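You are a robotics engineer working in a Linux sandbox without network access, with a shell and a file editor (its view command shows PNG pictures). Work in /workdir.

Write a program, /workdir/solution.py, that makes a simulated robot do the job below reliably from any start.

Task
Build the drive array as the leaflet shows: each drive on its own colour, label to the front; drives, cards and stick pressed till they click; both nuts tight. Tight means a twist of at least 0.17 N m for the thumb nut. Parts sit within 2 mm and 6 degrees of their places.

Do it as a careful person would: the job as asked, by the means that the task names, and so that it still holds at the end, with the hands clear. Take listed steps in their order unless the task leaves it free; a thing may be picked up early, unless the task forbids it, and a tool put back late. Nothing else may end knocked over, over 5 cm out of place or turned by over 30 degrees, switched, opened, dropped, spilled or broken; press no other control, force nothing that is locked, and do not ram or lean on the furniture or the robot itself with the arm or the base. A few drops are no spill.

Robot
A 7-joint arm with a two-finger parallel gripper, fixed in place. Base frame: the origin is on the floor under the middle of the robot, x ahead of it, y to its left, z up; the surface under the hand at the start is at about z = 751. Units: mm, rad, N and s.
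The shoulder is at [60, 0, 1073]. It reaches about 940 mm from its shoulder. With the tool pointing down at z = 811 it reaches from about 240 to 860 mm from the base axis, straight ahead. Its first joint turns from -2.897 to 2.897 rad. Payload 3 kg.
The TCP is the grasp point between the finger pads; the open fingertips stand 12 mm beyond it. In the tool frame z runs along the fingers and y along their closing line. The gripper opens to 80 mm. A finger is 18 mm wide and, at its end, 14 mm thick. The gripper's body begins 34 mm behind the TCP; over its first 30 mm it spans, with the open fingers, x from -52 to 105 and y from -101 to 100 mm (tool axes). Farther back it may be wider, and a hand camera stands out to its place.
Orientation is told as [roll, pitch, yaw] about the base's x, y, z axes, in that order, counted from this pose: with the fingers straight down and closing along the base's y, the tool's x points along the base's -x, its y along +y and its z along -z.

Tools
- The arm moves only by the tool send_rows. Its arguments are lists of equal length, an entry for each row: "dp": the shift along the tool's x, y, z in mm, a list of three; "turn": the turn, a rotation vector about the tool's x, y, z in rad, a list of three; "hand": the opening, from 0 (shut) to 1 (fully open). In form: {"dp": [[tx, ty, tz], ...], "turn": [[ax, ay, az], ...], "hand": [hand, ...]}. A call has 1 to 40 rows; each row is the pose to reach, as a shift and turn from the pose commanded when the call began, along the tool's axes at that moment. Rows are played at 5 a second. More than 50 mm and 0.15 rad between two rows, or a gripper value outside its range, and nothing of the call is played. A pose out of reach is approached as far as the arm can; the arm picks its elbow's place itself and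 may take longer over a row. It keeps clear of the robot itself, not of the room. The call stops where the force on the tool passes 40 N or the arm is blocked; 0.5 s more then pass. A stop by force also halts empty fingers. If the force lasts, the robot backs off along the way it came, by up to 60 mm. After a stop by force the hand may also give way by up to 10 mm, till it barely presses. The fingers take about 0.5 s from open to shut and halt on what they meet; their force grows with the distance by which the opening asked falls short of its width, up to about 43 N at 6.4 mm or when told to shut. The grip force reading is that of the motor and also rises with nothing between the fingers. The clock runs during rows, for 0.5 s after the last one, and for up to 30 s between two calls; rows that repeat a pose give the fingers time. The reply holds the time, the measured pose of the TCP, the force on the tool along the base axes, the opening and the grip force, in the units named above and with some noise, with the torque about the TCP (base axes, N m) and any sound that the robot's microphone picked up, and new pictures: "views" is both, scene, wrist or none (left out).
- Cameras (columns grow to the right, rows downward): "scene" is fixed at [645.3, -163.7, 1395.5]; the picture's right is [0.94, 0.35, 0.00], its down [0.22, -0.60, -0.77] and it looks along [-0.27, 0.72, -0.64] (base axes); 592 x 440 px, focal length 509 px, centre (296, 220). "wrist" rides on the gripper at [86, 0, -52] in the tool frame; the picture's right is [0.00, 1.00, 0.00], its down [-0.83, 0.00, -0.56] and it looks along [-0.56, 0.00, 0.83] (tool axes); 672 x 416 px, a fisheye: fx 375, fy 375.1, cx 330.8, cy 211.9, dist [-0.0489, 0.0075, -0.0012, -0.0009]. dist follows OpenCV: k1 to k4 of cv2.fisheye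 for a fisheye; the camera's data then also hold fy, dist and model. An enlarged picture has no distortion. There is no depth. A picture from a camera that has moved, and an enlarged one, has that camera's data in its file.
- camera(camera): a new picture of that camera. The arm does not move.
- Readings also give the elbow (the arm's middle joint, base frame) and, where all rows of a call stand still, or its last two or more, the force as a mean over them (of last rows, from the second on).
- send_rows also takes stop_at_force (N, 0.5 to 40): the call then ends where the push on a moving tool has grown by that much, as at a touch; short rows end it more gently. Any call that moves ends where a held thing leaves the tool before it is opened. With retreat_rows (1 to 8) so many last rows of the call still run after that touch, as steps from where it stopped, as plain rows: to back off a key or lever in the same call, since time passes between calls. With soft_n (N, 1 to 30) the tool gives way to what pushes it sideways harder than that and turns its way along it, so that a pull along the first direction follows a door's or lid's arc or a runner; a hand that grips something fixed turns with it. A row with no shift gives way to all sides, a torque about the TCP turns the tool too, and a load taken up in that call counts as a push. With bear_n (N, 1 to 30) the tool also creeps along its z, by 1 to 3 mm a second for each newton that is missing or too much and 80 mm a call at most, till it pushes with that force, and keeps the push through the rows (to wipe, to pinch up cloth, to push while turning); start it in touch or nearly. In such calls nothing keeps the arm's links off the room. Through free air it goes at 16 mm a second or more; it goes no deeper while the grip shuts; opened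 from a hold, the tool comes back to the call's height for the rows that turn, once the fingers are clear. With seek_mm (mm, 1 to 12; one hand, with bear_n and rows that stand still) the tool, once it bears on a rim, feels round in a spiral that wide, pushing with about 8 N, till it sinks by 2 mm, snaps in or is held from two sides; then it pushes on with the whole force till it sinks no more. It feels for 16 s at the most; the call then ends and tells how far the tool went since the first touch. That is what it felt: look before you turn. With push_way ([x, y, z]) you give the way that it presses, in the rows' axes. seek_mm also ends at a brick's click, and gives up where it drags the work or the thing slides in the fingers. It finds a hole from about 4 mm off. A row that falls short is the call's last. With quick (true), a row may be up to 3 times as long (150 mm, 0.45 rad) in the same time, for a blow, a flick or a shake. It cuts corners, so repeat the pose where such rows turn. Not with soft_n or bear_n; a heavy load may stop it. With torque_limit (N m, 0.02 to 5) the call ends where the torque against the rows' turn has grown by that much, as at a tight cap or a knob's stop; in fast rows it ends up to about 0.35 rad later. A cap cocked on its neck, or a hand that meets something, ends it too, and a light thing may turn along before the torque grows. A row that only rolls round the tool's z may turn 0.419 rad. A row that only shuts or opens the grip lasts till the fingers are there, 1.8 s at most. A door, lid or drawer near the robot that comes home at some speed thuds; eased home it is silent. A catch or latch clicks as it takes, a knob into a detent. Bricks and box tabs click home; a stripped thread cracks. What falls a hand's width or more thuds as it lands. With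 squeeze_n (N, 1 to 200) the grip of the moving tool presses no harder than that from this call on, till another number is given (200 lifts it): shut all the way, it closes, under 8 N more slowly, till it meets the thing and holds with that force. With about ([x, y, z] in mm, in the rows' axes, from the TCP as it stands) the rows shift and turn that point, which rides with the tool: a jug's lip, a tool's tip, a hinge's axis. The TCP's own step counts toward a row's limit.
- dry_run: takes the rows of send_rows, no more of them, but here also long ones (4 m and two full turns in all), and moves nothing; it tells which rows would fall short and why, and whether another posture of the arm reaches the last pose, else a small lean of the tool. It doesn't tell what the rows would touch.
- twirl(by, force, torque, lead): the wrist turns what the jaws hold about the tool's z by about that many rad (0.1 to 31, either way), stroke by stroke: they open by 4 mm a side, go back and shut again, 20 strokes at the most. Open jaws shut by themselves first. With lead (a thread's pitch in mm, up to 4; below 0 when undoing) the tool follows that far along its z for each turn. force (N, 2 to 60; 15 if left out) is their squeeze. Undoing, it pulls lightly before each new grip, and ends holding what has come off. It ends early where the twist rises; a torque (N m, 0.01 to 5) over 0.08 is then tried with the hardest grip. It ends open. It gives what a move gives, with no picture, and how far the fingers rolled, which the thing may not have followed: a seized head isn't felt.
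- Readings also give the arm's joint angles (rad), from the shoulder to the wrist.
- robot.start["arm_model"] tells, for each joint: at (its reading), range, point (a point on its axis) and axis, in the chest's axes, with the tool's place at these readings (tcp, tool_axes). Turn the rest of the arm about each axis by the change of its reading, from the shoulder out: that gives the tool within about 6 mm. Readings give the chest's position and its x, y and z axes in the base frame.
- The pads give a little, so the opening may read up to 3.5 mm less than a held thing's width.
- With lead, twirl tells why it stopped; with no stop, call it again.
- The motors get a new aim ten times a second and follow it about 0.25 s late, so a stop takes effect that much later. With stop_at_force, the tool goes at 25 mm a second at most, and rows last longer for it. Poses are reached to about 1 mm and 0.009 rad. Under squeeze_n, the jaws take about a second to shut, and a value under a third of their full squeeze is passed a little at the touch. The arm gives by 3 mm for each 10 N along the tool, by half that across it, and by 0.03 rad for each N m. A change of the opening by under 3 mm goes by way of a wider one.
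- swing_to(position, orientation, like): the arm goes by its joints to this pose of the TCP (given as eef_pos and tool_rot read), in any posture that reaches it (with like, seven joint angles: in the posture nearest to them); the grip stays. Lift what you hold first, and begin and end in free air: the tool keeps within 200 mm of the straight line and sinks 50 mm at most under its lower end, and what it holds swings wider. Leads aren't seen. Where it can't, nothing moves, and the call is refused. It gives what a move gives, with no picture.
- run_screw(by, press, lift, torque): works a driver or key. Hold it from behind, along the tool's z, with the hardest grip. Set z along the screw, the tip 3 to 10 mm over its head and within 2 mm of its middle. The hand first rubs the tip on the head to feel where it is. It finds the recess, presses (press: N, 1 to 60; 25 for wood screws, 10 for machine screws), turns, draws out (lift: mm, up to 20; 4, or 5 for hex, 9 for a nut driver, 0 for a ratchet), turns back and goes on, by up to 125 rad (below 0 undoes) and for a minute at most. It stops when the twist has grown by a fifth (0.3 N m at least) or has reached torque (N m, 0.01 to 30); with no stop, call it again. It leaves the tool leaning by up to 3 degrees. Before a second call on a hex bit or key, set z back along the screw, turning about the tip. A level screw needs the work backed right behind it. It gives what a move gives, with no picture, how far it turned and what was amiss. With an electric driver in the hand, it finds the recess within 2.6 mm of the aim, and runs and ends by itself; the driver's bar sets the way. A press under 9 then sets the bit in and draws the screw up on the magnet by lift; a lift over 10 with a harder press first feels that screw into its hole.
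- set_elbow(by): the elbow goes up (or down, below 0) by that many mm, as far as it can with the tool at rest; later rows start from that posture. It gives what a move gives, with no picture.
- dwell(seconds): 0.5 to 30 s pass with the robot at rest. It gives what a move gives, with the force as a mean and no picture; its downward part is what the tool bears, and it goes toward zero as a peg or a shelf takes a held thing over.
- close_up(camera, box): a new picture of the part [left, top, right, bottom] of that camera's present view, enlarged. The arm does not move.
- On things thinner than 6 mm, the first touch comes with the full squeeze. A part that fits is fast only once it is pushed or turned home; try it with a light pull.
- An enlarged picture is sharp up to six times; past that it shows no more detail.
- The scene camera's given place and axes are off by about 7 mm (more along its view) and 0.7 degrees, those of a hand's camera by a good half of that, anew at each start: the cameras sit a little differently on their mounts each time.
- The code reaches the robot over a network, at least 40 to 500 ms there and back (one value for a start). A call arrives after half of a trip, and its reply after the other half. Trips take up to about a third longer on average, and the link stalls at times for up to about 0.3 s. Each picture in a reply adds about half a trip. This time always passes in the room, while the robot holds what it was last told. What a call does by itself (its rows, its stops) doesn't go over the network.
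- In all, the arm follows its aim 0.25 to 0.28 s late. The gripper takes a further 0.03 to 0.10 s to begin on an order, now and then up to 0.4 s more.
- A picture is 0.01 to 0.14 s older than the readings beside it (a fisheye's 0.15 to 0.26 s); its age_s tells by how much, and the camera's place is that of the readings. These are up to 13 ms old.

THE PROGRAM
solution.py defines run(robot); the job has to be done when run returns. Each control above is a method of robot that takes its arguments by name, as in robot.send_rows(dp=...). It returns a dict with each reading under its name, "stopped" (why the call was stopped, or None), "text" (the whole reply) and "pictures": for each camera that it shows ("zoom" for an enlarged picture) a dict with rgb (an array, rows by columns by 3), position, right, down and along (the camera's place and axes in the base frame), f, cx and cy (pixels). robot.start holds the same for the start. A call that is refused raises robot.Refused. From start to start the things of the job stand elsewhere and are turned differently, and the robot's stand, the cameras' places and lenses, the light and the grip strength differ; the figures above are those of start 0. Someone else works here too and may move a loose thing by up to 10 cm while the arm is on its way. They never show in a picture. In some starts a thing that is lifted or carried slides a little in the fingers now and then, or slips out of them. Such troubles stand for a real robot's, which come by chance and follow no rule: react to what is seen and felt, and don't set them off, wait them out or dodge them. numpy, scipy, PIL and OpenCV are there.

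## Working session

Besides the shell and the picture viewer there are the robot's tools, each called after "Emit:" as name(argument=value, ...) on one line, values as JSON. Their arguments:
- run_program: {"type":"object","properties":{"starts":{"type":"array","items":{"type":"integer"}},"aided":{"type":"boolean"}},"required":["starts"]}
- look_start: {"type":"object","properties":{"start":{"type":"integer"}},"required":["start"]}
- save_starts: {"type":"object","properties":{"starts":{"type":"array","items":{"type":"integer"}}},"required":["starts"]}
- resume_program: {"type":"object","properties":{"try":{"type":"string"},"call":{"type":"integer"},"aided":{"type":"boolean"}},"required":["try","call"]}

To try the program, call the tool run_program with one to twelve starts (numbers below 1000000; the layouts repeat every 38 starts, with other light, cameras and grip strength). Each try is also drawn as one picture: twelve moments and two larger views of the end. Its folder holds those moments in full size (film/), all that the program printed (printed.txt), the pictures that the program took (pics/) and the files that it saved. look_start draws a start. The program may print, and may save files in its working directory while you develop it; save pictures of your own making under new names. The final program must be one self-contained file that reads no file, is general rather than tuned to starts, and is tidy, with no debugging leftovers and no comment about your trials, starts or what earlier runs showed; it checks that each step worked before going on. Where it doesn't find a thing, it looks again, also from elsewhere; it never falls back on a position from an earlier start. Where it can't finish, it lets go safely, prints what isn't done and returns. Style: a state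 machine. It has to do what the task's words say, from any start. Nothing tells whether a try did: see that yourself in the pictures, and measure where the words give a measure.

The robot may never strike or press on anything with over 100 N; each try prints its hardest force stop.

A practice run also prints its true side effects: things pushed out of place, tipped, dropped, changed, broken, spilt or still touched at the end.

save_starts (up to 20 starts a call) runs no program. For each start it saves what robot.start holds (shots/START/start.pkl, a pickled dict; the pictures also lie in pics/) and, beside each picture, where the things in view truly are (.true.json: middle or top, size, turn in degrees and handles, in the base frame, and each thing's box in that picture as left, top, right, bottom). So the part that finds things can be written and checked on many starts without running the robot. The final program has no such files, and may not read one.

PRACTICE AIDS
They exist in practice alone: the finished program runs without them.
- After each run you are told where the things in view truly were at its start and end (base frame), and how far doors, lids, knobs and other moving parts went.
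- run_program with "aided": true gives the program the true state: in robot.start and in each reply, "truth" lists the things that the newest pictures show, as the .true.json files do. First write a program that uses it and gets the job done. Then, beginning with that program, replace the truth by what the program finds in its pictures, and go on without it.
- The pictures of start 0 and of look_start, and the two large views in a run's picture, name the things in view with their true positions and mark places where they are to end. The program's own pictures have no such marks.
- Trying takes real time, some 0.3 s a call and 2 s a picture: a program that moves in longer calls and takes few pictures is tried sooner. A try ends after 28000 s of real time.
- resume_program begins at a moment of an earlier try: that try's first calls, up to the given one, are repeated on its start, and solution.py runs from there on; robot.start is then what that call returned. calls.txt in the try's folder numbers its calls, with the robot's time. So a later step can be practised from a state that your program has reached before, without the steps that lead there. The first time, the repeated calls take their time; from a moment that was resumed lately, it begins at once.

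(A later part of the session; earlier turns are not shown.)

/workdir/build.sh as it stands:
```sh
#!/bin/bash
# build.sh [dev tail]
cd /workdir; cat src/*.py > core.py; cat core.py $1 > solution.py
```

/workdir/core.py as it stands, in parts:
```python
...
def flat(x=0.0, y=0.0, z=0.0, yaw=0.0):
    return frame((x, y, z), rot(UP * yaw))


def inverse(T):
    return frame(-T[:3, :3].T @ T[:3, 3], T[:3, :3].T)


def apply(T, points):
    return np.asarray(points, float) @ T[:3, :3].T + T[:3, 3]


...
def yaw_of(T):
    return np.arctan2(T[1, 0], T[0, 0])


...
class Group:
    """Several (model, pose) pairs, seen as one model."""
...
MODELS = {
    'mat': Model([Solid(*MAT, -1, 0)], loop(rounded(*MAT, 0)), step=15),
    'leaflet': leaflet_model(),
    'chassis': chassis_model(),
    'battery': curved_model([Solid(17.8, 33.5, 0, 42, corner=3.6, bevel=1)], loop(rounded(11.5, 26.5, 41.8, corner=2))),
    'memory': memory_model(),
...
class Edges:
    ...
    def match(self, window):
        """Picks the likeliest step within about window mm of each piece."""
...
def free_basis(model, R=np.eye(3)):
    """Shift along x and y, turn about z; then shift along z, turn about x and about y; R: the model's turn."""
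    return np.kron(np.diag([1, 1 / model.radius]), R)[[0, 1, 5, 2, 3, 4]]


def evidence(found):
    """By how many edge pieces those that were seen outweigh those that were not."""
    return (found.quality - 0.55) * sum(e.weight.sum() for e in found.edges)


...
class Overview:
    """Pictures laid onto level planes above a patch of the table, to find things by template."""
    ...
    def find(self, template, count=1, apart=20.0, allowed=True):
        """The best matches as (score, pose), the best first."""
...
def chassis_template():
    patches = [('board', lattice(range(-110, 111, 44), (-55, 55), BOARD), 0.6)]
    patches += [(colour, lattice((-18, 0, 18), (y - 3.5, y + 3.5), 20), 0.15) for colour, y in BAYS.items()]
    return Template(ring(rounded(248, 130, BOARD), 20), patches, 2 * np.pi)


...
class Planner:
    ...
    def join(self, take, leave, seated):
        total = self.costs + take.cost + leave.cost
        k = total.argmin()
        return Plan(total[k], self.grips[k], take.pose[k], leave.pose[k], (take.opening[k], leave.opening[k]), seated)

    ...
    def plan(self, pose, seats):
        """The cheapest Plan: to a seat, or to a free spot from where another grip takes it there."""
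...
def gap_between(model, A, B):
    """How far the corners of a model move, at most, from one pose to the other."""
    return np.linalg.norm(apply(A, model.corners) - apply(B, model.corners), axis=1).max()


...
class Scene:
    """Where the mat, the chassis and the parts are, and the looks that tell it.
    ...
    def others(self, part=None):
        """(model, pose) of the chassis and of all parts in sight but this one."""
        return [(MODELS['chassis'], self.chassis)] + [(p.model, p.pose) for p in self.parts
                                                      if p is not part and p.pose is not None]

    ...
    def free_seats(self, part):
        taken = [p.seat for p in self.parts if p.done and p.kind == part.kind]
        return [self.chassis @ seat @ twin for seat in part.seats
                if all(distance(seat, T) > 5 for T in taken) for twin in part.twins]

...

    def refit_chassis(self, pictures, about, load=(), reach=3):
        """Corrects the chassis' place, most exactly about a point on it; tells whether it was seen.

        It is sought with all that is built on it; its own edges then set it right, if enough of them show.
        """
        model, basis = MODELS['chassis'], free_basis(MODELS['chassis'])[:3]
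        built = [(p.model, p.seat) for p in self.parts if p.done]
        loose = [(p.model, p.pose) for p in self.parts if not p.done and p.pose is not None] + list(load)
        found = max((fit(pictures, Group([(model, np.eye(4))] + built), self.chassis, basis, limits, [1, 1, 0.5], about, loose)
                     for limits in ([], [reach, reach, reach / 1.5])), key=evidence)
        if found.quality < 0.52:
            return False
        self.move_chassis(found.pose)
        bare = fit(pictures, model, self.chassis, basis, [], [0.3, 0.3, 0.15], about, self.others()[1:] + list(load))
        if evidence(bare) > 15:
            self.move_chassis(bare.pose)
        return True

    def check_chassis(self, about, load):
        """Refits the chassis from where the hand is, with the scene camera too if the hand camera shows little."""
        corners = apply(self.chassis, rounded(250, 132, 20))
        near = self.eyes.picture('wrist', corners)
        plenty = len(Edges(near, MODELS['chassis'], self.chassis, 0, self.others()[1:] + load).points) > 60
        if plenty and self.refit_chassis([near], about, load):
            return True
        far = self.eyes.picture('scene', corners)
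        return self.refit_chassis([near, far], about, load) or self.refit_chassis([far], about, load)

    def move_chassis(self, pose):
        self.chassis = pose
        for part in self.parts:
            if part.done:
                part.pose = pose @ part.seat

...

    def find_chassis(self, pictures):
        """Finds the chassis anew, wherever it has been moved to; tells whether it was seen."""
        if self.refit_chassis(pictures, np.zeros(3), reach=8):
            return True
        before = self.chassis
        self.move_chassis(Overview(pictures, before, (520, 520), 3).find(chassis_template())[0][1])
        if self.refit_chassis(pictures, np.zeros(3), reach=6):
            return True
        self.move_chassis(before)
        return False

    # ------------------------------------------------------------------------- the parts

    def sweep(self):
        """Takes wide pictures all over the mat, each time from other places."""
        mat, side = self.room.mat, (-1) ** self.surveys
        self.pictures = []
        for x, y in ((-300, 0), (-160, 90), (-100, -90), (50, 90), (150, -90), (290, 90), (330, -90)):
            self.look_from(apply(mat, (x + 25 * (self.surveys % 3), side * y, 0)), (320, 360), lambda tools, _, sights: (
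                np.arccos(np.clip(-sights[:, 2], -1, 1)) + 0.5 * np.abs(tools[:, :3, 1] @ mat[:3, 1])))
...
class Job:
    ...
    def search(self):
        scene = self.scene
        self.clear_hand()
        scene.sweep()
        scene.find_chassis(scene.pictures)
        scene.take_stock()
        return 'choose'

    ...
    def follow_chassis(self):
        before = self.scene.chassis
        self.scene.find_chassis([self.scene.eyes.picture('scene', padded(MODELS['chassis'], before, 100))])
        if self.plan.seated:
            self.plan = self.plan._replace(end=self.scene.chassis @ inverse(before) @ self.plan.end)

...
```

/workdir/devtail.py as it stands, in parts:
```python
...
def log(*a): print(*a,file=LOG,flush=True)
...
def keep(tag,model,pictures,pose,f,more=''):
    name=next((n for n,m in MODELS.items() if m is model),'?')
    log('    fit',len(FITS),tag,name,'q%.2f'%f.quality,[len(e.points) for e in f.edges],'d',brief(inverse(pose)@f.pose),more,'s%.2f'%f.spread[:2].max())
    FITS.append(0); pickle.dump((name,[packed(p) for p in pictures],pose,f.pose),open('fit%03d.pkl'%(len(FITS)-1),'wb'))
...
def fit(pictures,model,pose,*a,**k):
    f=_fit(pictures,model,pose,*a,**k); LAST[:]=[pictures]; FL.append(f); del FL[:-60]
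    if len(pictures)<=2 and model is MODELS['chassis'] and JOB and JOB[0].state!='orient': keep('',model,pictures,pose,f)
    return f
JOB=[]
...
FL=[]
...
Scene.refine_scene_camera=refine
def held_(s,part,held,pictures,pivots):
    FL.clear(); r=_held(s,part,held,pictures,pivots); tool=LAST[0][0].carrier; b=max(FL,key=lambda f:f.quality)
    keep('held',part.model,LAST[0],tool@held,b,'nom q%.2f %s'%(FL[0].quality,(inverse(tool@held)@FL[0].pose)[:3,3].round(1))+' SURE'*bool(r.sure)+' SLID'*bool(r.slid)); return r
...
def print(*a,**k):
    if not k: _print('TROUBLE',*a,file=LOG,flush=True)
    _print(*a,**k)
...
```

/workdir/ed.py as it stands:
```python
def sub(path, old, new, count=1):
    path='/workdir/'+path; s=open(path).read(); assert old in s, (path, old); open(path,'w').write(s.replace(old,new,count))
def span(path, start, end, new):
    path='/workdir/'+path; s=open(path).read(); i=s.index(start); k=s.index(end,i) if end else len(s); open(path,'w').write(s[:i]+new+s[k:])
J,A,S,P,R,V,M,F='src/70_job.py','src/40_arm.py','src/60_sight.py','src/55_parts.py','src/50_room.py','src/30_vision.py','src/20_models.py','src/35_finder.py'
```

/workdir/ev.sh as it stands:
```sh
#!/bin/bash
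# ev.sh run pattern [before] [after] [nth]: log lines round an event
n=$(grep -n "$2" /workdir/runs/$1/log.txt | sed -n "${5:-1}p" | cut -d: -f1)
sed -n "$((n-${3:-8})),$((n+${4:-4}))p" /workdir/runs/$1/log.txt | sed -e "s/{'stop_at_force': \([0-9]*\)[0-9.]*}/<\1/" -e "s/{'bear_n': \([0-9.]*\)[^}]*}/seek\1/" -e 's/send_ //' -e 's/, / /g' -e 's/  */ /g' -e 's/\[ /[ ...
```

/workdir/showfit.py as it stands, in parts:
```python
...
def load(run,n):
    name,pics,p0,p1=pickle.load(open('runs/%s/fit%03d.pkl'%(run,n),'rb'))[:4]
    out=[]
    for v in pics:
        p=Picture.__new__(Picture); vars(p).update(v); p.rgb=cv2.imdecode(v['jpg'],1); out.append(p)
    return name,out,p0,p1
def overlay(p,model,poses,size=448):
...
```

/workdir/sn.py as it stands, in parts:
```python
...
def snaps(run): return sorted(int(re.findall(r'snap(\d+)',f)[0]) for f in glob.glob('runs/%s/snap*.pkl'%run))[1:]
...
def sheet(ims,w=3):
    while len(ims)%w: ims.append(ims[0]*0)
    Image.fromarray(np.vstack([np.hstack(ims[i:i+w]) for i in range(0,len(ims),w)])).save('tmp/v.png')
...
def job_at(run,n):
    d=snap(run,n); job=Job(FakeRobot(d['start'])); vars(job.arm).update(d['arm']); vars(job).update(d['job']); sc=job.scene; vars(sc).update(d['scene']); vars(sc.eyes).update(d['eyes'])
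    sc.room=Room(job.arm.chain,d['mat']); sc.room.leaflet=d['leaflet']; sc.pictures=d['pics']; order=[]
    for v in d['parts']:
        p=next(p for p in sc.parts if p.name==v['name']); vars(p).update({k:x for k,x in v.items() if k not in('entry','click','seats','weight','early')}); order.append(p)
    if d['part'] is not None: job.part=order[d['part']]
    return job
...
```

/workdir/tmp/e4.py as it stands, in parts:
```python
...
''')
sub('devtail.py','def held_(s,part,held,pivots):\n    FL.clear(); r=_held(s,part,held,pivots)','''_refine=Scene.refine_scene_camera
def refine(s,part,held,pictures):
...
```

```bash
cd /workdir && python3 - <<'EOF'
from ed import *
span(S,"    def refit_chassis(self","    def check_chassis",'''    def refit_chassis(self, pictures, about=np.zeros(3), load=()):
        """Corrects the chassis' place, most exactly about a point on it; tells whether it was seen.

        It is sought with all that is built on it, where it was and where its template shows it;
        its own edges then set it right, if enough of them show.
        """
        model, basis = MODELS['chassis'], free_basis(MODELS['chassis'])[:3]
        whole = Group([(model, np.eye(4))] + [(p.model, p.seat) for p in self.parts if p.done])
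        loose = [(p.model, p.pose) for p in self.parts if not p.done and p.pose is not None] + list(load)
        view = Overview(pictures, self.chassis @ flat(yaw=-0.7), (500, 500), 3)
        shown = view.find(chassis_template()._replace(period=1.4))[0][1]
        still, *moved = (fit(pictures, whole, pose, basis, limits, [1, 1, 0.5], about, loose)
                         for pose, limits in ((self.chassis, []), (self.chassis, [3, 3, 2]), (shown, [6, 6, 4])))
        found = max([still] + [f for f in moved if f.quality > still.quality + 0.04 and evidence(f, 0.45) > 10],
                    key=lambda f: f.quality)
        if found.quality < 0.52:
            return False
        self.move_chassis(found.pose)
        bare = fit(pictures, model, self.chassis, basis, [], [0.3, 0.3, 0.15], about, self.others()[1:] + list(load))
        if evidence(bare) > 15:
            self.move_chassis(bare.pose)
        return True

''')
span(S,"    def find_chassis(self","    # ------------------------------------------------------------------------- the parts","")
sub(V,'''def evidence(found):
    """By how many edge pieces those that were seen outweigh those that were not."""
    return (found.quality - 0.55) * sum''','''def evidence(found, chance=0.55):
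    """By how many edge pieces those that were seen exceed the share that chance may give."""
    return (found.quality - chance) * sum''')
sub(J,"scene.find_chassis(scene.pictures)","scene.refit_chassis(scene.pictures)")
sub(J,"self.scene.find_chassis([","self.scene.refit_chassis([")
sub('devtail.py',"""    if len(pictures)<=2 and model is MODELS['chassis'] and JOB and JOB[0].state!='orient': keep('',model,pictures,pose,f)
""","")
sub('devtail.py',"def held_(","""_refit=Scene.refit_chassis
def refit(s,pictures,*a):
    FL.clear(); before=s.chassis; ok=_refit(s,pictures,*a)
    keep('',MODELS['chassis'],pictures[:2],before,FL[-1]._replace(pose=s.chassis),' '.join('%d'%(100*f.quality) for f in FL)+' NOT'*(not ok)); return ok
Scene.refit_chassis=refit
def held_(""")
EOF
./build.sh; cat > t36.py <<'EOF'
from sn import *
import sys,re,core,time
_fit=core.fit; FL=[]
def spy(*a,**k):
    f=_fit(*a,**k); FL.append(f); return f
core.fit=spy
for s in sys.argv[1:]:
    run='033_start'+s; ss=snaps(run); n=0; state=''; seen=False; bad=False
    for l in open('runs/%s/log.txt'%run):
        if 'chassis is not where' in l: break
        m=re.match(r'#(\d+) pic\d+ (\w+)',l)
        if m: n,state=int(m[1]),m[2]; seen=False
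        m=re.match(r'\s+fit (\d+)  chassis',l)
        if m and state=='align' and not seen:
            seen=True
            job=job_at(run,max(k for k in ss if k<=n)); sc=job.scene; part=job.part
            name,pics,p0,p1=load(run,int(m[1]))
            load_=[(part.model,pics[0].carrier@job.held)]
            seat=min(sc.free_seats(part),key=lambda T:gap_between(part.model,T,job.plan.end)); about=apply(inverse(sc.chassis),seat[:3,3])
            rng=np.random.default_rng(int(m[1]))
            def go(q):
                FL.clear(); sc.move_chassis(q); ok=sc.refit_chassis(pics,about,load_); return ok,sc.chassis,[int(100*f.quality) for f in FL]
            t=time.time(); ok,P,q=go(p0); t=time.time()-t; d=apply(inverse(p1)@P,about)-about
            res=[go(p0@flat(*w)) for w in ((*rng.uniform(-2.2,2.2,2),0,rng.uniform(-.012,.012)),(8,0),(0,24),(-50,40,0,0.3))]
            print(s,m[1].rjust(3),part.kind[:5].ljust(5),len(pics),q,'%.0fs vs old %4.1f %4.1f %4.1f'%(t,d[0],d[1],np.degrees(yaw_of(inverse(p1)@P))),'|',' '.join('%.1f'%np.linalg.norm(apply(r[1],about)-apply(P,about)) if r[0] else 'no' for r in res),flush=True)
EOF
(time python3 t36.py 44 49 > tmp/a.txt & python3 t36.py 52 46 > tmp/b.txt; wait); cat tmp/a.txt tmp/b.txt
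```

```text
44   6 batte 1 [99, 99, 89, 99] 0s vs old  0.0 -0.0  0.0 | 0.0 0.2 0.8 0.1
44  14 memor 1 [97, 97, 95, 98] 0s vs old -0.0 -0.0  0.0 | 0.0 0.0 0.0 0.0
44  22 card  1 [91, 91, 91, 93] 1s vs old -0.0 -0.0  0.0 | 0.0 0.1 0.0 1.8
44  31 filte 2 [86, 86, 86, 99] 1s vs old  0.1  0.0  0.0 | 0.0 0.1 0.5 8.7
44  39 stick 1 [84, 78, 79, 98] 0s vs old  0.1  0.1  0.1 | 0.1 0.4 0.4 0.5
44  47 fan   1 [96, 96, 95, 99] 1s vs old -0.1  0.1  0.1 | 0.0 0.1 0.1 0.0
44  55 comb  1 [66, 67, 63, 91] 1s vs old  0.0 -0.0  0.0 | 0.2 0.1 0.1 0.2
44  63 comb  1 [67, 69, 69, 97] 1s vs old  0.1 -0.1 -0.1 | 0.0 0.0 0.0 0.0
44  71 sleev 1 [79, 79, 79, 96] 1s vs old  0.0  0.0 -0.0 | 0.0 0.0 0.0 0.0
44  79 sleev 1 [71, 72, 73, 96] 1s vs old -0.0 -0.0  0.0 | 0.1 0.1 0.1 0.0
44  87 drive 1 [71, 76, 63, 95] 1s vs old -0.3 -0.0 -0.2 | 0.0 no 0.3 0.3
44  95 drive 1 [62, 62, 34, 87] 1s vs old  0.0 -0.0 -0.1 | 0.0 0.0 no no
44 103 drive 2 [70, 71, 70, 92] 2s vs old -0.0 -0.0 -0.1 | 0.0 0.0 0.0 no
44 112 drive 2 [71, 71, 71, 92] 2s vs old  0.0  0.0  0.0 | 0.0 0.2 0.0 no
44 120 plate 2 [61, 64, 61, 71] 1s vs old -0.0  0.1  0.1 | 0.5 0.5 1.6 no
44 128 nut   2 [64, 65, 66, 87] 1s vs old -0.1 -0.0  0.0 | 0.1 no no no
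44 137 nut   2 [58, 58, 59, 39] 2s vs old -0.4 -0.2  0.1 | 0.2 no 0.1 no
49   6 memor 1 [98, 98, 45, 98] 1s vs old  0.0  0.2 -0.0 | 0.0 4.9 24.1 no
49  14 batte 1 [96, 95, 92, 94] 0s vs old -0.2 -0.2  0.0 | 0.4 0.6 0.6 2.3
49  22 card  1 [87, 85, 82, 88] 1s vs old  0.5 -0.3  0.2 | 0.2 0.2 0.2 no
49  30 filte 2 [85, 87, 71, 93] 1s vs old  0.2 -0.2 -0.1 | 0.0 6.4 no no
49  38 stick 1 [75, 77, 58, 94] 1s vs old  0.1 -0.3 -0.2 | 0.0 0.0 0.0 6.6
49  46 fan   1 [94, 91, 87, 98] 0s vs old -0.7  0.0 -0.0 | 0.0 1.0 0.3 22.5
49  54 comb  1 [80, 79, 80, 96] 1s vs old -0.0  0.0 -0.0 | 0.1 0.0 0.0 0.0
49  59 comb  1 [80, 79, 79, 95] 1s vs old -0.0 -0.0 -0.0 | 0.0 0.1 0.0 0.0
49  67 comb  1 [68, 70, 67, 82] 1s vs old  0.5  0.1 -0.0 | 0.1 0.0 0.3 no
49  75 sleev 1 [73, 71, 70, 94] 1s vs old -0.0 -0.0  0.1 | 0.0 0.1 0.1 0.0
49  83 sleev 1 [81, 81, 81, 96] 1s vs old  0.1 -0.0 -0.0 | 0.0 0.0 0.0 0.0
49  91 drive 1 [72, 73, 73, 96] 1s vs old -0.0  0.1 -0.2 | 0.0 0.0 0.0 0.0
49 100 drive 1 [73, 73, 74, 96] 1s vs old -0.0 -0.0 -0.1 | 0.0 0.0 0.0 0.0
49 108 drive 2 [75, 76, 76, 85] 2s vs old -0.1 -0.0 -0.1 | 0.0 0.0 0.0 0.0
49 116 drive 2 [75, 74, 74, 89] 2s vs old -0.1 -0.0 -0.1 | 0.0 0.0 0.0 0.0
49 124 plate 2 [71, 71, 72, 84] 2s vs old -0.2  0.1 -0.2 | 0.0 0.0 0.0 0.0
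49 132 nut   2 [63, 63, 64, 82] 2s vs old -0.0  0.1 -0.1 | 0.0 0.0 0.0 no
49 141 nut   2 [70, 71, 70, 44] 2s vs old  0.3 -0.2 -0.1 | 0.1 0.1 0.1 0.1
52  11 batte 1 [98, 98, 98, 98] 0s vs old -0.0  0.1 -0.1 | 0.0 0.0 0.0 0.0
52  19 card  1 [83, 82, 58, 95] 1s vs old  0.0  0.0 -0.0 | 0.1 6.9 0.2 1.2
52  27 filte 2 [84, 84, 46, 92] 1s vs old -0.1  0.1  0.1 | 1.6 8.4 24.5 no
52  35 stick 1 [95, 94, 93, 98] 0s vs old -0.2 -0.2 -0.1 | 0.1 0.2 0.2 0.2
52  43 fan   1 [96, 96, 92, 100] 0s vs old  0.0 -0.0 -0.0 | 0.1 1.6 0.0 0.1
52  51 comb  2 [84, 84, 41, 95] 1s vs old  0.0  0.0 -0.0 | 0.0 0.0 0.0 0.0
52  59 comb  1 [69, 69, 69, 97] 1s vs old  0.1 -0.1 -0.1 | 0.0 0.1 0.1 0.0
52  67 sleev 1 [88, 89, 88, 95] 1s vs old -0.0  0.1 -0.1 | 0.0 0.0 0.0 0.0
52  76 sleev 2 [83, 83, 82, 95] 1s vs old -0.0 -0.0 -0.0 | 0.0 0.0 0.0 0.0
52  84 drive 1 [75, 75, 75, 95] 1s vs old -0.0 -0.0 -0.1 | 0.0 0.0 0.0 0.1
52  92 drive 1 [61, 63, 33, 83] 1s vs old  0.0  0.0  0.1 | 0.0 no no no
52 100 drive 2 [70, 70, 68, 91] 1s vs old -0.0 -0.0 -0.0 | 0.0 0.0 0.1 0.0
52 109 drive 2 [68, 68, 68, 93] 2s vs old  0.1  0.0  0.1 | 0.0 0.0 0.1 0.0
52 117 plate 2 [78, 78, 77, 49] 2s vs old  0.1  0.0  0.1 | 0.7 0.0 0.0 no
46   6 memor 1 [97, 97, 97, 96] 0s vs old  0.0  0.1 -0.0 | 0.1 0.0 0.0 no
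46  14 batte 1 [98, 98, 98, 98] 0s vs old -0.0  0.0 -0.0 | 0.0 0.0 0.0 0.0
46  22 card  1 [95, 95, 74, 97] 1s vs old  0.0 -0.1  0.0 | 0.0 0.1 0.1 0.0
46  35 stick 1 [98, 98, 97, 99] 0s vs old -0.1 -0.1 -0.1 | 0.2 0.0 0.1 0.0
46  66 filte 2 [82, 83, 82, 98] 1s vs old  0.0  0.0  0.0 | 0.0 0.0 0.0 0.0
46  74 fan   1 [94, 94, 88, 99] 1s vs old -0.0  0.1  0.1 | 0.0 3.3 2.8 22.6
46  87 comb  1 [79, 79, 79, 97] 1s vs old -0.0 -0.0  0.0 | 0.0 0.0 0.0 0.0
46  95 comb  1 [81, 81, 42, 96] 1s vs old -0.0  0.0 -0.0 | 0.0 0.6 0.6 no
46 103 sleev 1 [80, 80, 80, 92] 1s vs old -0.0  0.0 -0.0 | 0.0 0.0 0.0 0.0
46 111 sleev 1 [82, 82, 80, 96] 1s vs old  0.0  0.0  0.0 | 0.0 0.1 0.1 0.0
46 119 drive 1 [80, 80, 80, 99] 1s vs old -0.0  0.0 -0.0 | 0.0 0.0 0.0 0.0
46 127 drive 1 [69, 69, 69, 99] 1s vs old  0.0 -0.0 -0.0 | 0.0 0.0 0.0 0.0
46 135 drive 2 [71, 71, 67, 82] 2s vs old -0.0 -0.1 -0.1 | 0.0 no 0.4 0.0
46 143 drive 2 [74, 73, 73, 83] 2s vs old -0.1 -0.0 -0.1 | 0.0 0.0 0.2 0.2
46 151 plate 2 [74, 74, 74, 82] 2s vs old -0.0 -0.2 -0.1 | 0.2 0.0 0.0 0.0
46 159 nut   2 [65, 66, 61, 80] 2s vs old -0.0  0.1 -0.1 | 0.1 0.1 0.2 0.2
46 169 nut   2 [65, 68, 68, 82] 3s vs old -0.4 -0.5 -0.4 | 0.2 0.2 0.3 0.2
real	2m58.076s
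user	2m49.877s
sys	0m9.668s
```

```bash
cd /workdir && sed -i 's/\[\], \[0.3, 0.3, 0.15\], about, self.others/[], [0.5, 0.5, 0.25], about, self.others/' src/60_sight.py && grep -n "TROUBLE\|HELD\|TRUTH\|plan " runs/033_start41/log.txt | sed -e 's/  */ /g' | cut -c1-130 | awk '/TROUBLE/{for(i=0;i<n;i++)print b[i]; print; n=0; next}{if(n==4){for(i=0;i<3;i++)b[i]=b[i+1];n=3}; b[n++]=$0}'
```

```text
27: plan 1.1 w68 lean0 pad [ 0. 0. 22.] [80. 76.] True z14 
54: plan 0.6 w18 lean7 pad [ 0. 0. 25.5] [31.8 25.8] True z14 
60: HELD #108 lift purple cache battery [-0.4 0.1 -0.6 0. 0.3]
63: TRUTH #112 carry purple cache battery [446. 353. 769.] 167.0 90
65:TROUBLE purple battery: it has left the fingers
130: HELD #197 carry purple cache battery [-0.2 -0.2 -1.3 0. -0.1]
145: plan 0.4 w18 lean7 pad [ 0. 0. 25.5] [31.8 25.8] True z14 
151: HELD #223 lift purple cache battery [ 0. 0.9 0.4 0. -0.4]
154: TRUTH #227 carry purple cache battery [451. 223. 773.] 89.0 0
156:TROUBLE purple battery: it has left the fingers
277: plan 0.2 w8 lean0 pad [ 2.5 0. 31. ] [22. 16.] True z14 
304: plan 0.7 w60 lean7 pad [ 0. 0. 36.] [73.7 67.7] True z14 
310: HELD #430 lift black fan [ 0.1 -0.1 -0.2 0. 0.5]
316: TRUTH #440 align black fan [428. 488. 796.] -44.0 0
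318:TROUBLE fan: it has left the fingers
334:TROUBLE fan: it was not found
349:TROUBLE fan: it was not found
364:TROUBLE fan: it was not found
379:TROUBLE fan: it was not found
381:TROUBLE Not done: fan, first comb, second comb, first sleeve, second sleeve, green drive, blue drive, yellow drive, red drive,
665: HELD #887 lift red array drive [-0.1 -0.5 -0.3 0. -0.3]
671: HELD #896 align red array drive [-0.3 -0.3 0.3 1. 0.7]
694: plan 0.5 w14 lean0 pad [ 0. 0. 15.] [28. 22.] True z131 
700: HELD #932 lift top plate [-0. 0.1 0.5 0. 0.1]
704:TROUBLE top plate: it has left the fingers
723: plan 0.5 w14 lean0 pad [ 0. 0. 15.] [28. 22.] True z131 
729: HELD #984 lift top plate [ 0.5 0.2 0.6 0. -0. ]
732: HELD #989 carry top plate [-0.2 -0.5 -2.4 0. 0.1]
745:TROUBLE top plate: it does not go in
761:TROUBLE top plate: it does not go in
779:TROUBLE top plate: it does not go in
797:TROUBLE top plate: it does not go in
799: HELD #1060 give_up top plate [-0.2 0.2 -7.4 1. -0.5]
801:TROUBLE Not done: top plate, first thumb nut, second thumb nut
807: plan 0.2 w24 lean7 pad [ 0. 0. 12.] [38. 32.] True z135 
813: HELD #1081 lift thumb nut [ 0.1 -0.3 0.1 0. -74.1]
816: TRUTH #1085 carry thumb nut [478. 558. 762.] -165.0 180
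818:TROUBLE first thumb nut: it has left the fingers
869: HELD #1171 carry thumb nut [ -0.4 0.1 0.4 128. 4. ]
870: HELD #1172 carry thumb nut [-0.1 0.4 -0.1 92. -0.1]
876: HELD #1178 park thumb nut [ 0. -0.3 -0.4 89. -0. ]
878: HELD #1179 park thumb nut [-2.1 -0.2 -0.2 90. -0. ]
885:TROUBLE first thumb nut: it is not where it was
895:TROUBLE first thumb nut: it is not where it was
904:TROUBLE first thumb nut: it is not where it was
914:TROUBLE first thumb nut: it is not where it was
916:TROUBLE Not done: first thumb nut, second thumb nut
```

```bash
cd /workdir && ./ev.sh 033_start41 "fan: it has left" 8 6; ./ev.sh 033_start41 "top plate: it has left" 4 62 | grep -v "<5 F\|^#.*\(carry\|pick\|align\|examine\)"; sed -n 870,897p runs/033_start41/log.txt | cut -c1-150 | grep -v "^   at"
```

```text
 HELD #430 lift black fan [0.1 -0.1 -0.2 0. 0.5]
 fit 78 held fan q0.89 [53] d [0.2 0. -0.2] r[0.1 -0.1 0.1] nom q0.89 [0.2 0. -0.2] s0.14
#433 carry (1092s)
#435 examine (1099s)
 fit 79 held fan q0.95 [53 2] d [0.2 0.2 -0.3] r[0.2 -0.2 0.1] nom q0.95 [0.2 0.2 -0.3] s0.15
#438 align (1105s)
 TRUTH #440 align black fan [428. 488. 796.] -44.0 0
 #440 10 <5 F [0.0 -0.3 -0.4] o 0.0 heard: thud | stopped in row 5: the held thing left the tool
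TROUBLE fan: it has left the fingers
#440 lost (1109s)
#441 search (1109s)
 HELD #932 lift top plate [-0. 0.1 0.5 0. 0.1]
 fit 152 held plate q0.92 [112 6] d [-0.2 0.4 0.4] r[-0.1 0.2 0.] nom q0.92 [-0.2 0.4 0.4] s0.10
 #936 11 <8 F [-1.1 0.6 -0.1] o 0.0 heard: thud | stopped in row 9: the held thing left the tool
TROUBLE top plate: it has left the fingers
#936 lost (2153s)
#937 search (2154s)
#960 choose (2178s)
#960 locate top plate (2178s)
 fit 153 loose plate q0.90 [132 130 130] d [-0.2 0.3 0.] r[0.2 0.3 0.2] s0.04
 fit 154 loose plate q0.00 [] d [0. 0. 0.] r[0. 0. 0.] s99.00
 fit 155 loose plate q0.00 [] d [0. 0. 0.] r[0. 0. 0.] s99.00
 fit 156 loose plate q0.90 [132 130 130] d [0.2 -0.3 0.] r[-0.2 -0.3 0.2] s0.04
 fit 157 loose plate q0.90 [132 130 130] d [0. 0. -0.] r[-0. 0. 0.] s0.04
 fit 158 loose plate q0.00 [] d [0. 0. 0.] r[0. 0. 0.] s99.00
 fit 159 loose plate q0.00 [] d [0. 0. 0.] r[0. 0. 0.] s99.00
 fit 160 loose plate q0.90 [132 130 130] d [-0. -0. -0.] r[0. -0. 0.] s0.04
 fit 161 loose plate q0.98 [126] d [0. -0.1 -0.4] r[0. -0. -0.] s0.07
 fit 162 loose plate q0.79 [126 135] d [-0. -0.2 0.3] r[0. 0. -0.] s0.05
 fit 163 loose plate q0.99 [135] d [-0.4 -0.1 -0.1] r[-0. -0. -0.] s0.08
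 plan 0.5 w14 lean0 pad [0. 0. 15.] [28. 22.] True z131 
 #977 3 F [-0.02 -0.07 0.0] o 28.1 
 #978 8 F [-0.12 -0.04 0.18] o 28.1 
 #983 3 F [-0.16 0.03 0.24] o 13.7 
#983 lift (2205s)
 HELD #984 lift top plate [0.5 0.2 0.6 0. -0.]
 fit 164 held plate q0.95 [112 6] d [0.1 0. -0.1] r[0.1 0.1 0.] nom q0.95 [0.1 0. -0.1] s0.09
 HELD #989 carry top plate [-0.2 -0.5 -2.4 0. 0.1]
 fit 165 held plate q0.95 [114 3] d [0.1 0.2 -2.4] r[0.4 -0.1 0.1] nom q0.95 [0.1 0.2 -2.4] s0.10
 fit 166 chassis q0.89 [33 21] d [0.6 -0.3 0.] r[-0. 0. -0.] s0.08
 fit 167 chassis q0.88 [33 20] d [0.7 0.8 0.] r[-0. -0. 0.2] s0.09
#997 insert (2221s)
 #1001 20 <6 F [-1.0 -0.8 3.8] o 13.5 rel [0.3 0.2 2.4] r[-0. 0.1 -0.2] 
 #1002 3 seek6.0 F [-0.73 -0.38 4.54] o 13.5 rel [0. -0.1 2.2] r[-0.1 -0.3 -1.] went: [-0.6 0.1 -0.2]
 #1003 6 <6 F [1.5 -0.3 -1.9] o 13.5 rel [-0.7 -0.3 10.4] r[-0.1 -0.5 -1.1] 
TROUBLE top plate: it does not go in
 fit 168 chassis q0.86 [31] d [0. 0.2 0.] r[0. -0. 0.] s0.21
 fit 169 chassis q0.62 [22] d [5.1 0.7 0.] r[0. 0. 0.7] s0.39
 fit 170 held plate q0.96 [113 3] d [-0.1 0.1 -2.2] r[0.1 0.2 0.3] nom q0.96 [-0.1 0.1 -2.2] s0.10
 fit 171 chassis q0.91 [32 21] d [0.1 -0.3 -0.] r[0. 0. -0.] s0.09
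 fit 172 chassis q0.85 [33 21] d [0.2 0.8 -0.] r[0. 0. 0.1] s0.09
#1014 insert (2261s)
 #1018 19 <6 F [-1.5 -1.4 3.2] o 13.5 rel [0.3 0.5 2.2] r[0.1 -0.1 -0.] 
 #1019 3 seek6.0 F [-0.18 -0.11 4.72] o 13.5 rel [-0.5 0.2 2.] r[0.2 -0.2 0.3] went: [-0.7 0.4 0.0] | stopped in row 3: it sank and bears again or is 
 #1020 6 <6 F [-0.7 -2.1 -0.7] o 13.5 rel [-0.8 0.9 12.1] r[0.1 -0.2 -0.] 
TROUBLE top plate: it does not go in
 fit 173 chassis q0.86 [31] d [-0.1 0.2 0.] r[0. -0. 0.] s0.20
 fit 174 chassis q0.45 [22] d [5.1 0.8 0.] r[0. -0. 0.7] s0.45
 fit 175 held plate q0.96 [114 3] d [0.1 0.1 -2.2] r[0.1 0. 0.1] nom q0.96 [0.1 0.1 -2.2] s0.10
    HELD #1172 carry thumb nut [-0.1  0.4 -0.1 92.  -0.1]
#1172 pic283 examine  (2513s)
    fit 205 held nut q0.72 [43, 41] d [ 0.  -1.5 -2.6] r[-7.9 -0.1  0. ] nom q0.71 [-0.   0.5 -1.2] SURE s0.15
#1175 pic285 park  (2517s)
    #1176 swing 0  t2660 F [0.3, -0.5, -0.6] Q [0.01, -0.01, 0.0] o 13.6 rel [   0.5 -175.1    0.5] r[ 0.2 -0.   0. ] 
    #1177 send_ 10 {'stop_at_force': 5} t2667 F [-0.7, -0.3, -0.4] Q [-0.01, -0.03, -0.02] o 13.6 rel [  0.9 -29.9   0.9] r[ 0.2 -0.   0. ] 
    HELD #1178 park thumb nut [ 0.  -0.3 -0.4 89.  -0. ]
    #1178 send_ 4 {'stop_at_force': 3} t2669 F [-0.1, 0.0, -1.4] Q [0.02, -0.02, -0.01] o 13.6 rel [  0.2 -19.6   0.2] r[ 0.2 -0.   0. ] STOP
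    HELD #1179 park thumb nut [-2.1 -0.2 -0.2 90.  -0. ]
    #1179 send_ 3  t2671 F [0.24, -0.02, -0.06] Q [-0.04, 0.0, 0.04] o 26.9 rel [  0.1 -19.7   0.1] r[ 0.2 -0.   0. ] 
#1180 pic285 locate first thumb nut (2525s)
    fit 206 loose nut q0.68 [78] d [-0.2 -0.1 -1.5] r[-0.4 -0.1  0. ]  s0.11
    fit 207 loose nut q0.69 [78] d [ 0.2 -0.  -1.5] r[-0.2 -1.4  0. ]  s0.13
    fit 208 loose nut q0.38 [78, 70] d [-0.1 -0.  -0. ] r[-0.3  1.3  0. ]  s0.11
    fit 209 loose nut q0.05 [70] d [-0.4  0.   0.1] r[-0.   0.7  0. ]  s0.72
TROUBLE first thumb nut: it is not where it was
#1190 pic287 search  (2544s)
#1212 pic294 choose  (2564s)
#1212 pic294 locate first thumb nut (2571s)
    fit 210 loose nut q0.73 [78] d [-0.3  0.   0.1] r[0.  1.2 0. ]  s0.11
    fit 211 loose nut q0.72 [76] d [-3.4 -0.1  0.4] r[-0.5  1.9  0. ]  s0.11
    fit 212 loose nut q0.38 [78, 70] d [-0.3  0.   0. ] r[-0.1 -0.1 -0. ]  s0.10
    fit 213 loose nut q0.04 [70] d [-0.1  0.   0.9] r[-0.   0.1  0. ]  s0.81
TROUBLE first thumb nut: it is not where it was
#1221 pic296 search  (2586s)
```

```bash
cd /workdir && grep -n "TROUBLE\|HELD\|TRUTH\|plan " runs/033_start42/log.txt | sed -e 's/  */ /g' | cut -c1-130 | head -52; ls runs/033_start42/
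```

```text
27: plan 1.9 w68 lean7 pad [ 0. 0. 22.] [80. 76.] True z14 
53: plan 1.3 w18 lean7 pad [ 0. -10. 25.5] [31.8 25.8] True z14 
59: HELD #108 lift purple cache battery [ 0.5 -0.5 -0.4 0. -0.5]
62: TRUTH #113 carry purple cache battery [264. 318. 769.] -70.0 90
64:TROUBLE purple battery: it has left the fingers
96: plan 4.9 w18 lean75 pad [ 0. -2.7 21. ] [31.8 31.8] False z17 
102: HELD #160 lift purple cache battery [-0.1 0.5 0.6 90. 0.1]
118: plan 0.7 w18 lean60 pad [ 0. 3.5 36. ] [31.8 31.8] False z0 
124: HELD #192 lift purple cache battery [ 0.8 -18. 5.9 90. -1.1]
127:TROUBLE purple battery: it slid in the fingers
132: plan 0.7 w18 lean60 pad [ 0. 3.5 36. ] [31.8 31.8] False z0 
138: HELD #216 lift purple cache battery [ 0. -1.4 0.4 90. -0.2]
141: TRUTH #220 carry purple cache battery [210. 445. 769.] -1.0 90
143:TROUBLE purple battery: it has left the fingers
175: plan 0.7 w18 lean60 pad [ 0. 8.2 36. ] [31.8 31.8] False z0 
181: HELD #270 lift purple cache battery [-0.4 -0.8 0.2 90. 0.8]
184: HELD #275 carry purple cache battery [-0.2 -0.4 0.3 59. 0.6]
185: TRUTH #276 carry purple cache battery [190. 548. 764.] 21.0 85
187:TROUBLE purple battery: it has left the fingers
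217:TROUBLE purple battery: the hand has no room for it
219:TROUBLE Not done: purple battery, red controller card, dust filter, orange stick, fan, first comb, second comb, first sleeve, 
225: plan 2.2 w2 lean7 pad [ 0. -41.8 40. ] [15.6 9.6] True z14 turn0 3.59
231: TRUTH #325 lift white dust filter [598. 235. 788.] -61.0 0
232: HELD #325 lift red controller card [-3.6 0.9 -0.8 0. -0.1]
246: HELD #342 insert red controller card [-4.5 1.7 0.3 4. 0.3]
249: HELD #344 insert red controller card [-4.6 -0.1 4.5 5. 0.3]
269: plan 0.1 w60 lean0 pad [ 0. 0. 36.] [73.7 67.7] True z14 
275: HELD #376 lift white dust filter [-0.4 0.1 -0.2 0. -0.2]
278: TRUTH #380 carry white dust filter [570. 276. 767.] -61.0 86
280:TROUBLE dust filter: it has left the fingers
300:TROUBLE dust filter: it is not where it was
319:TROUBLE dust filter: it is not where it was
338:TROUBLE dust filter: it is not where it was
359: plan 0.2 w8 lean0 pad [ 0. 0. 23.] [22. 16.] True z14 
387:TROUBLE dust filter: it is not where it was
408:TROUBLE dust filter: it is not where it was
426:TROUBLE dust filter: it is not where it was
444:TROUBLE dust filter: it is not where it was
462:TROUBLE dust filter: it is not where it was
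464:TROUBLE Not done: dust filter, fan, first comb, second comb, first sleeve, second sleeve, green drive, blue drive, yellow driv
470: plan 0.7 w60 lean7 pad [ 0. 0. 36.] [73.7 67.7] True z14 
476: HELD #682 lift black fan [-1.6 0.5 -0.1 0. 0.4]
499: plan 7.8 w20 lean21 pad [ 2.3 0. 36. ] [80. 34.] False z0 turn50 
504: TRUTH #721 pick guide comb [113. 706. 782.] 113.0 0
506: TRUTH #722 pick guide comb [114. 706. 782.] 106.0 0
508: TRUTH #723 pick guide comb [114. 705. 782.] 98.0 0
510: TRUTH #724 pick guide comb [115. 704. 782.] 88.0 0
512: TRUTH #725 pick guide comb [115. 703. 782.] 78.0 0
518: HELD #729 lift guide comb [ 2.2 7.4 -0.9 0. -0.2]
524: HELD #738 park guide comb [ 2.2 0.2 -1.5 0. 0.3]
535: plan 2.7 w20 lean14 pad [ 2.3 22. 44. ] [34. 25.5] True z30 turn0 
541: HELD #760 lift guide comb [ 2.6 5.8 -20.7 0. -0.3]
calls.txt
film
film.png
fit000.pkl
fit001.pkl
fit002.pkl
fit003.pkl
fit004.pkl
fit005.pkl
fit006.pkl
fit007.pkl
fit008.pkl
fit009.pkl
fit010.pkl
fit011.pkl
fit012.pkl
fit013.pkl
fit014.pkl
fit015.pkl
fit016.pkl
fit017.pkl
fit018.pkl
fit019.pkl
fit020.pkl
fit021.pkl
fit022.pkl
fit023.pkl
fit024.pkl
fit025.pkl
fit026.pkl
fit027.pkl
fit028.pkl
fit029.pkl
fit030.pkl
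fit031.pkl
fit032.pkl
fit033.pkl
fit034.pkl
fit035.pkl
fit036.pkl
fit037.pkl
fit038.pkl
fit039.pkl
fit040.pkl
fit041.pkl
fit042.pkl
fit043.pkl
fit044.pkl
fit045.pkl
fit046.pkl
fit047.pkl
fit048.pkl
fit049.pkl
fit050.pkl
fit051.pkl
fit052.pkl
fit053.pkl
fit054.pkl
fit055.pkl
fit056.pkl
fit057.pkl
fit058.pkl
fit059.pkl
fit060.pkl
fit061.pkl
fit062.pkl
fit063.pkl
fit064.pkl
fit065.pkl
fit066.pkl
fit067.pkl
fit068.pkl
fit069.pkl
fit070.pkl
fit071.pkl
fit072.pkl
fit073.pkl
fit074.pkl
fit075.pkl
fit076.pkl
fit077.pkl
fit078.pkl
fit079.pkl
fit080.pkl
fit081.pkl
fit082.pkl
fit083.pkl
fit084.pkl
fit085.pkl
fit086.pkl
fit087.pkl
fit088.pkl
fit089.pkl
fit090.pkl
fit091.pkl
fit092.pkl
fit093.pkl
fit094.pkl
fit095.pkl
fit096.pkl
fit097.pkl
fit098.pkl
fit099.pkl
fit100.pkl
fit101.pkl
fit102.pkl
fit103.pkl
fit104.pkl
fit105.pkl
fit106.pkl
fit107.pkl
fit108.pkl
fit109.pkl
fit110.pkl
fit111.pkl
fit112.pkl
fit113.pkl
fit114.pkl
fit115.pkl
fit116.pkl
fit117.pkl
fit118.pkl
fit119.pkl
fit120.pkl
fit121.pkl
fit122.pkl
fit123.pkl
fit124.pkl
fit125.pkl
fit126.pkl
fit127.pkl
fit128.pkl
fit129.pkl
fit130.pkl
fit131.pkl
fit132.pkl
fit133.pkl
fit134.pkl
fit135.pkl
fit136.pkl
fit137.pkl
fit138.pkl
fit139.pkl
fit140.pkl
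fit141.pkl
fit142.pkl
fit143.pkl
fit144.pkl
fit145.pkl
fit146.pkl
fit147.pkl
fit148.pkl
fit149.pkl
fit150.pkl
fit151.pkl
fit152.pkl
fit153.pkl
fit154.pkl
fit155.pkl
fit156.pkl
fit157.pkl
fit158.pkl
fit159.pkl
fit160.pkl
fit161.pkl
fit162.pkl
fit163.pkl
fit164.pkl
fit165.pkl
fit166.pkl
fit167.pkl
fit168.pkl
fit169.pkl
fit170.pkl
fit171.pkl
fit172.pkl
fit173.pkl
fit174.pkl
fit175.pkl
fit176.pkl
fit177.pkl
fit178.pkl
fit179.pkl
fit180.pkl
fit181.pkl
fit182.pkl
fit183.pkl
fit184.pkl
fit185.pkl
fit186.pkl
fit187.pkl
fit188.pkl
fit189.pkl
fit190.pkl
fit191.pkl
fit192.pkl
fit193.pkl
fit194.pkl
fit195.pkl
fit196.pkl
fit197.pkl
fit198.pkl
log.txt
pics
printed.txt
snap0.pkl
snap100.pkl
snap1011.pkl
snap1018.pkl
snap1030.pkl
snap1034.pkl
snap1041.pkl
snap1054.pkl
snap1062.pkl
snap1075.pkl
snap1079.pkl
snap1086.pkl
snap1099.pkl
snap1107.pkl
snap1119.pkl
snap1123.pkl
snap113.pkl
snap1130.pkl
snap114.pkl
snap1143.pkl
snap1151.pkl
snap1159.pkl
snap1163.pkl
snap1171.pkl
snap1184.pkl
snap1192.pkl
snap1198.pkl
snap1202.pkl
snap1221.pkl
snap1225.pkl
snap1241.pkl
snap1245.pkl
snap1254.pkl
snap1267.pkl
snap1275.pkl
snap1281.pkl
snap1285.pkl
snap1302.pkl
snap1306.pkl
snap1327.pkl
snap136.pkl
snap152.pkl
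snap165.pkl
snap175.pkl
snap184.pkl
snap198.pkl
snap208.pkl
snap220.pkl
snap221.pkl
snap245.pkl
snap262.pkl
snap276.pkl
snap277.pkl
snap298.pkl
snap310.pkl
snap317.pkl
snap330.pkl
snap337.pkl
snap346.pkl
snap350.pkl
snap357.pkl
snap361.pkl
snap368.pkl
snap380.pkl
snap381.pkl
snap404.pkl
snap413.pkl
snap434.pkl
snap443.pkl
snap464.pkl
snap474.pkl
snap496.pkl
snap503.pkl
snap516.pkl
snap523.pkl
snap530.pkl
snap534.pkl
snap543.pkl
snap56.pkl
snap566.pkl
snap575.pkl
snap596.pkl
snap605.pkl
snap627.pkl
snap63.pkl
snap636.pkl
snap657.pkl
snap667.pkl
snap674.pkl
snap687.pkl
snap694.pkl
snap702.pkl
snap706.pkl
snap713.pkl
snap734.pkl
snap744.pkl
snap752.pkl
snap76.pkl
snap766.pkl
snap774.pkl
snap787.pkl
snap794.pkl
snap807.pkl
snap811.pkl
snap819.pkl
snap83.pkl
snap833.pkl
snap840.pkl
snap853.pkl
snap857.pkl
snap864.pkl
snap877.pkl
snap884.pkl
snap89.pkl
snap892.pkl
snap896.pkl
snap903.pkl
snap916.pkl
snap923.pkl
snap93.pkl
snap933.pkl
snap937.pkl
snap944.pkl
snap957.pkl
snap964.pkl
snap977.pkl
snap981.pkl
snap987.pkl
snap991.pkl
snap998.pkl
solution.py
```

```bash
cd /workdir && ./ev.sh 033_start42 "no room" 16 0 | cut -c1-110; ./ev.sh 033_start42 "filter: it has left" 5 20| cut -c1-110; ./ev.sh 033_start52 "it has left" 12 30 | cut -c1-130
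```

```text
#298 choose (789s)
#298 locate purple battery (789s)
 fit 46 loose battery q0.84 [111 71 76] d [-0.6 -1.4 0.3] r[-2.1 0.9 0.2] s0.07
 fit 47 loose battery q0.81 [78 106 76] d [0.1 -0. -0.3] r[-1.6 -1.5 -0.5] s0.07
 fit 48 loose battery q0.81 [78 106 76] d [-0.1 0. -0.3] r[1.6 1.5 -0.5] s0.07
 fit 49 loose battery q0.84 [111 71 76] d [0.6 1.4 0.3] r[2.1 -0.9 0.2] s0.07
 fit 50 loose battery q0.50 [78 76 61] d [0. -0.4 0.1] r[-0.9 -0.2 0.1] s0.10
 fit 51 loose battery q0.61 [111 50 61] d [-0.2 -0.2 0.1] r[-0.8 0.3 -0.1] s0.10
 fit 52 loose battery q0.61 [111 50 61] d [0.2 0.2 0.1] r[0.8 -0.3 -0.1] s0.10
 fit 53 loose battery q0.50 [78 76 61] d [-0. 0.4 0.1] r[0.9 0.2 0.1] s0.10
 fit 54 loose battery q0.91 [111] d [0.2 0.8 -0.1] r[1.1 -0.3 0.2] s0.10
TROUBLE purple battery: the hand has no room for it
 HELD #376 lift white dust filter [-0.4 0.1 -0.2 0. -0.2]
 fit 67 held filter q0.97 [28 6] d [-0.6 -0. 0.6] r[0. 1.3 -0.1] nom q0.97 [-0.6 -0. 0.6] s0.19
#379 carry (997s)
 TRUTH #380 carry white dust filter [570. 276. 767.] -61.0 86
 #380 11 <8 F [-0.3 -0.5 0.9] o 0.1 stopped in row 5: the held thing left the tool
TROUBLE dust filter: it has left the fingers
#380 lost (1001s)
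#381 search (1001s)
#404 choose (1044s)
#404 locate dust filter (1048s)
 fit 68 loose filter q0.21 [58 58 58] d [1.2 1.5 0.1] r[-0.1 -0.3 1.] s0.70
TROUBLE dust filter: it is not where it was
 plan 1.3 w68 lean0 pad [0. 0. 22.] [80. 76.] True z14 
#61 pick (322s)
 #62 3 F [-0.04 -0.25 -0.03] o 80.4 
 #63 8 F [0.05 0.16 0.1] o 80.4 
 #68 3 F [-0.09 0.12 -0.13] o 66.6 
#68 lift (326s)
 fit 4 held memory q0.98 [76 26] d [-0.9 0.1 0.2] r[-0.3 2.5 0.4] nom q0.98 [-0.9 0.1 0.2] SURE s0.26
#72 carry (331s)
#74 examine (337s)
 fit 5 held memory q0.87 [108 104] d [-0.5 0.2 -0.1] r[-0.3 2. 0.7] nom q0.87 [-0.5 0.2 -0.1] SURE s0.18
#77 align (346s)
 #79 10 <5 F [-0.7 -0.3 0.1] o 0.0 stopped in row 10: the held thing left the tool
TROUBLE memory card: it has left the fingers
#79 lost (351s)
#80 search (352s)
#102 choose (386s)
#102 locate purple battery (386s)
 fit 6 loose battery q0.81 [87] d [-0.5 -0.1 0.] r[0. 0.2 1.4] s0.24
 fit 7 loose battery q0.96 [87 92] d [-0.4 -0.1 -0.3] r[-0.1 0.1 -0.] s0.12
 fit 8 loose battery q1.00 [92] d [-0. -0.2 -0.] r[-0.4 -0.1 -0.] s0.26
 plan 0.9 w18 lean7 pad [0. -10. 25.5] [31.8 25.8] True z14 
#109 pick (399s)
 #110 3 F [-0.05 -0.14 0.2] o 31.8 
 #111 8 F [0.24 0.18 -0.12] o 31.8 
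 #116 3 F [-0.07 -0.41 0.03] o 17.2 
#116 lift (404s)
```

```bash
cd /workdir && cat > t37.py <<'EOF'
from sn import *
ims=[]
name,pics,p0,p1=load('033_start42',46); ims+=[overlay(p,MODELS[name],[p1],440) for p in pics]
name,pics,p0,p1=load('033_start42',68); ims+=[overlay(p,MODELS[name],[p1],440) for p in pics]
name,pics,p0,p1=load('033_start52',14); ims+=[overlay(p,MODELS[name],[],440) for p in pics]
name,pics,p0,p1=load('033_start52',11); ims+=[overlay(p,MODELS[name],[],440) for p in pics]
name,pics,p0,p1=load('033_start52',19); ims+=[overlay(p,MODELS[name],[],440) for p in pics]
sheet(ims[:9],3)
EOF
python3 t37.py
```

```text
(no output)
```

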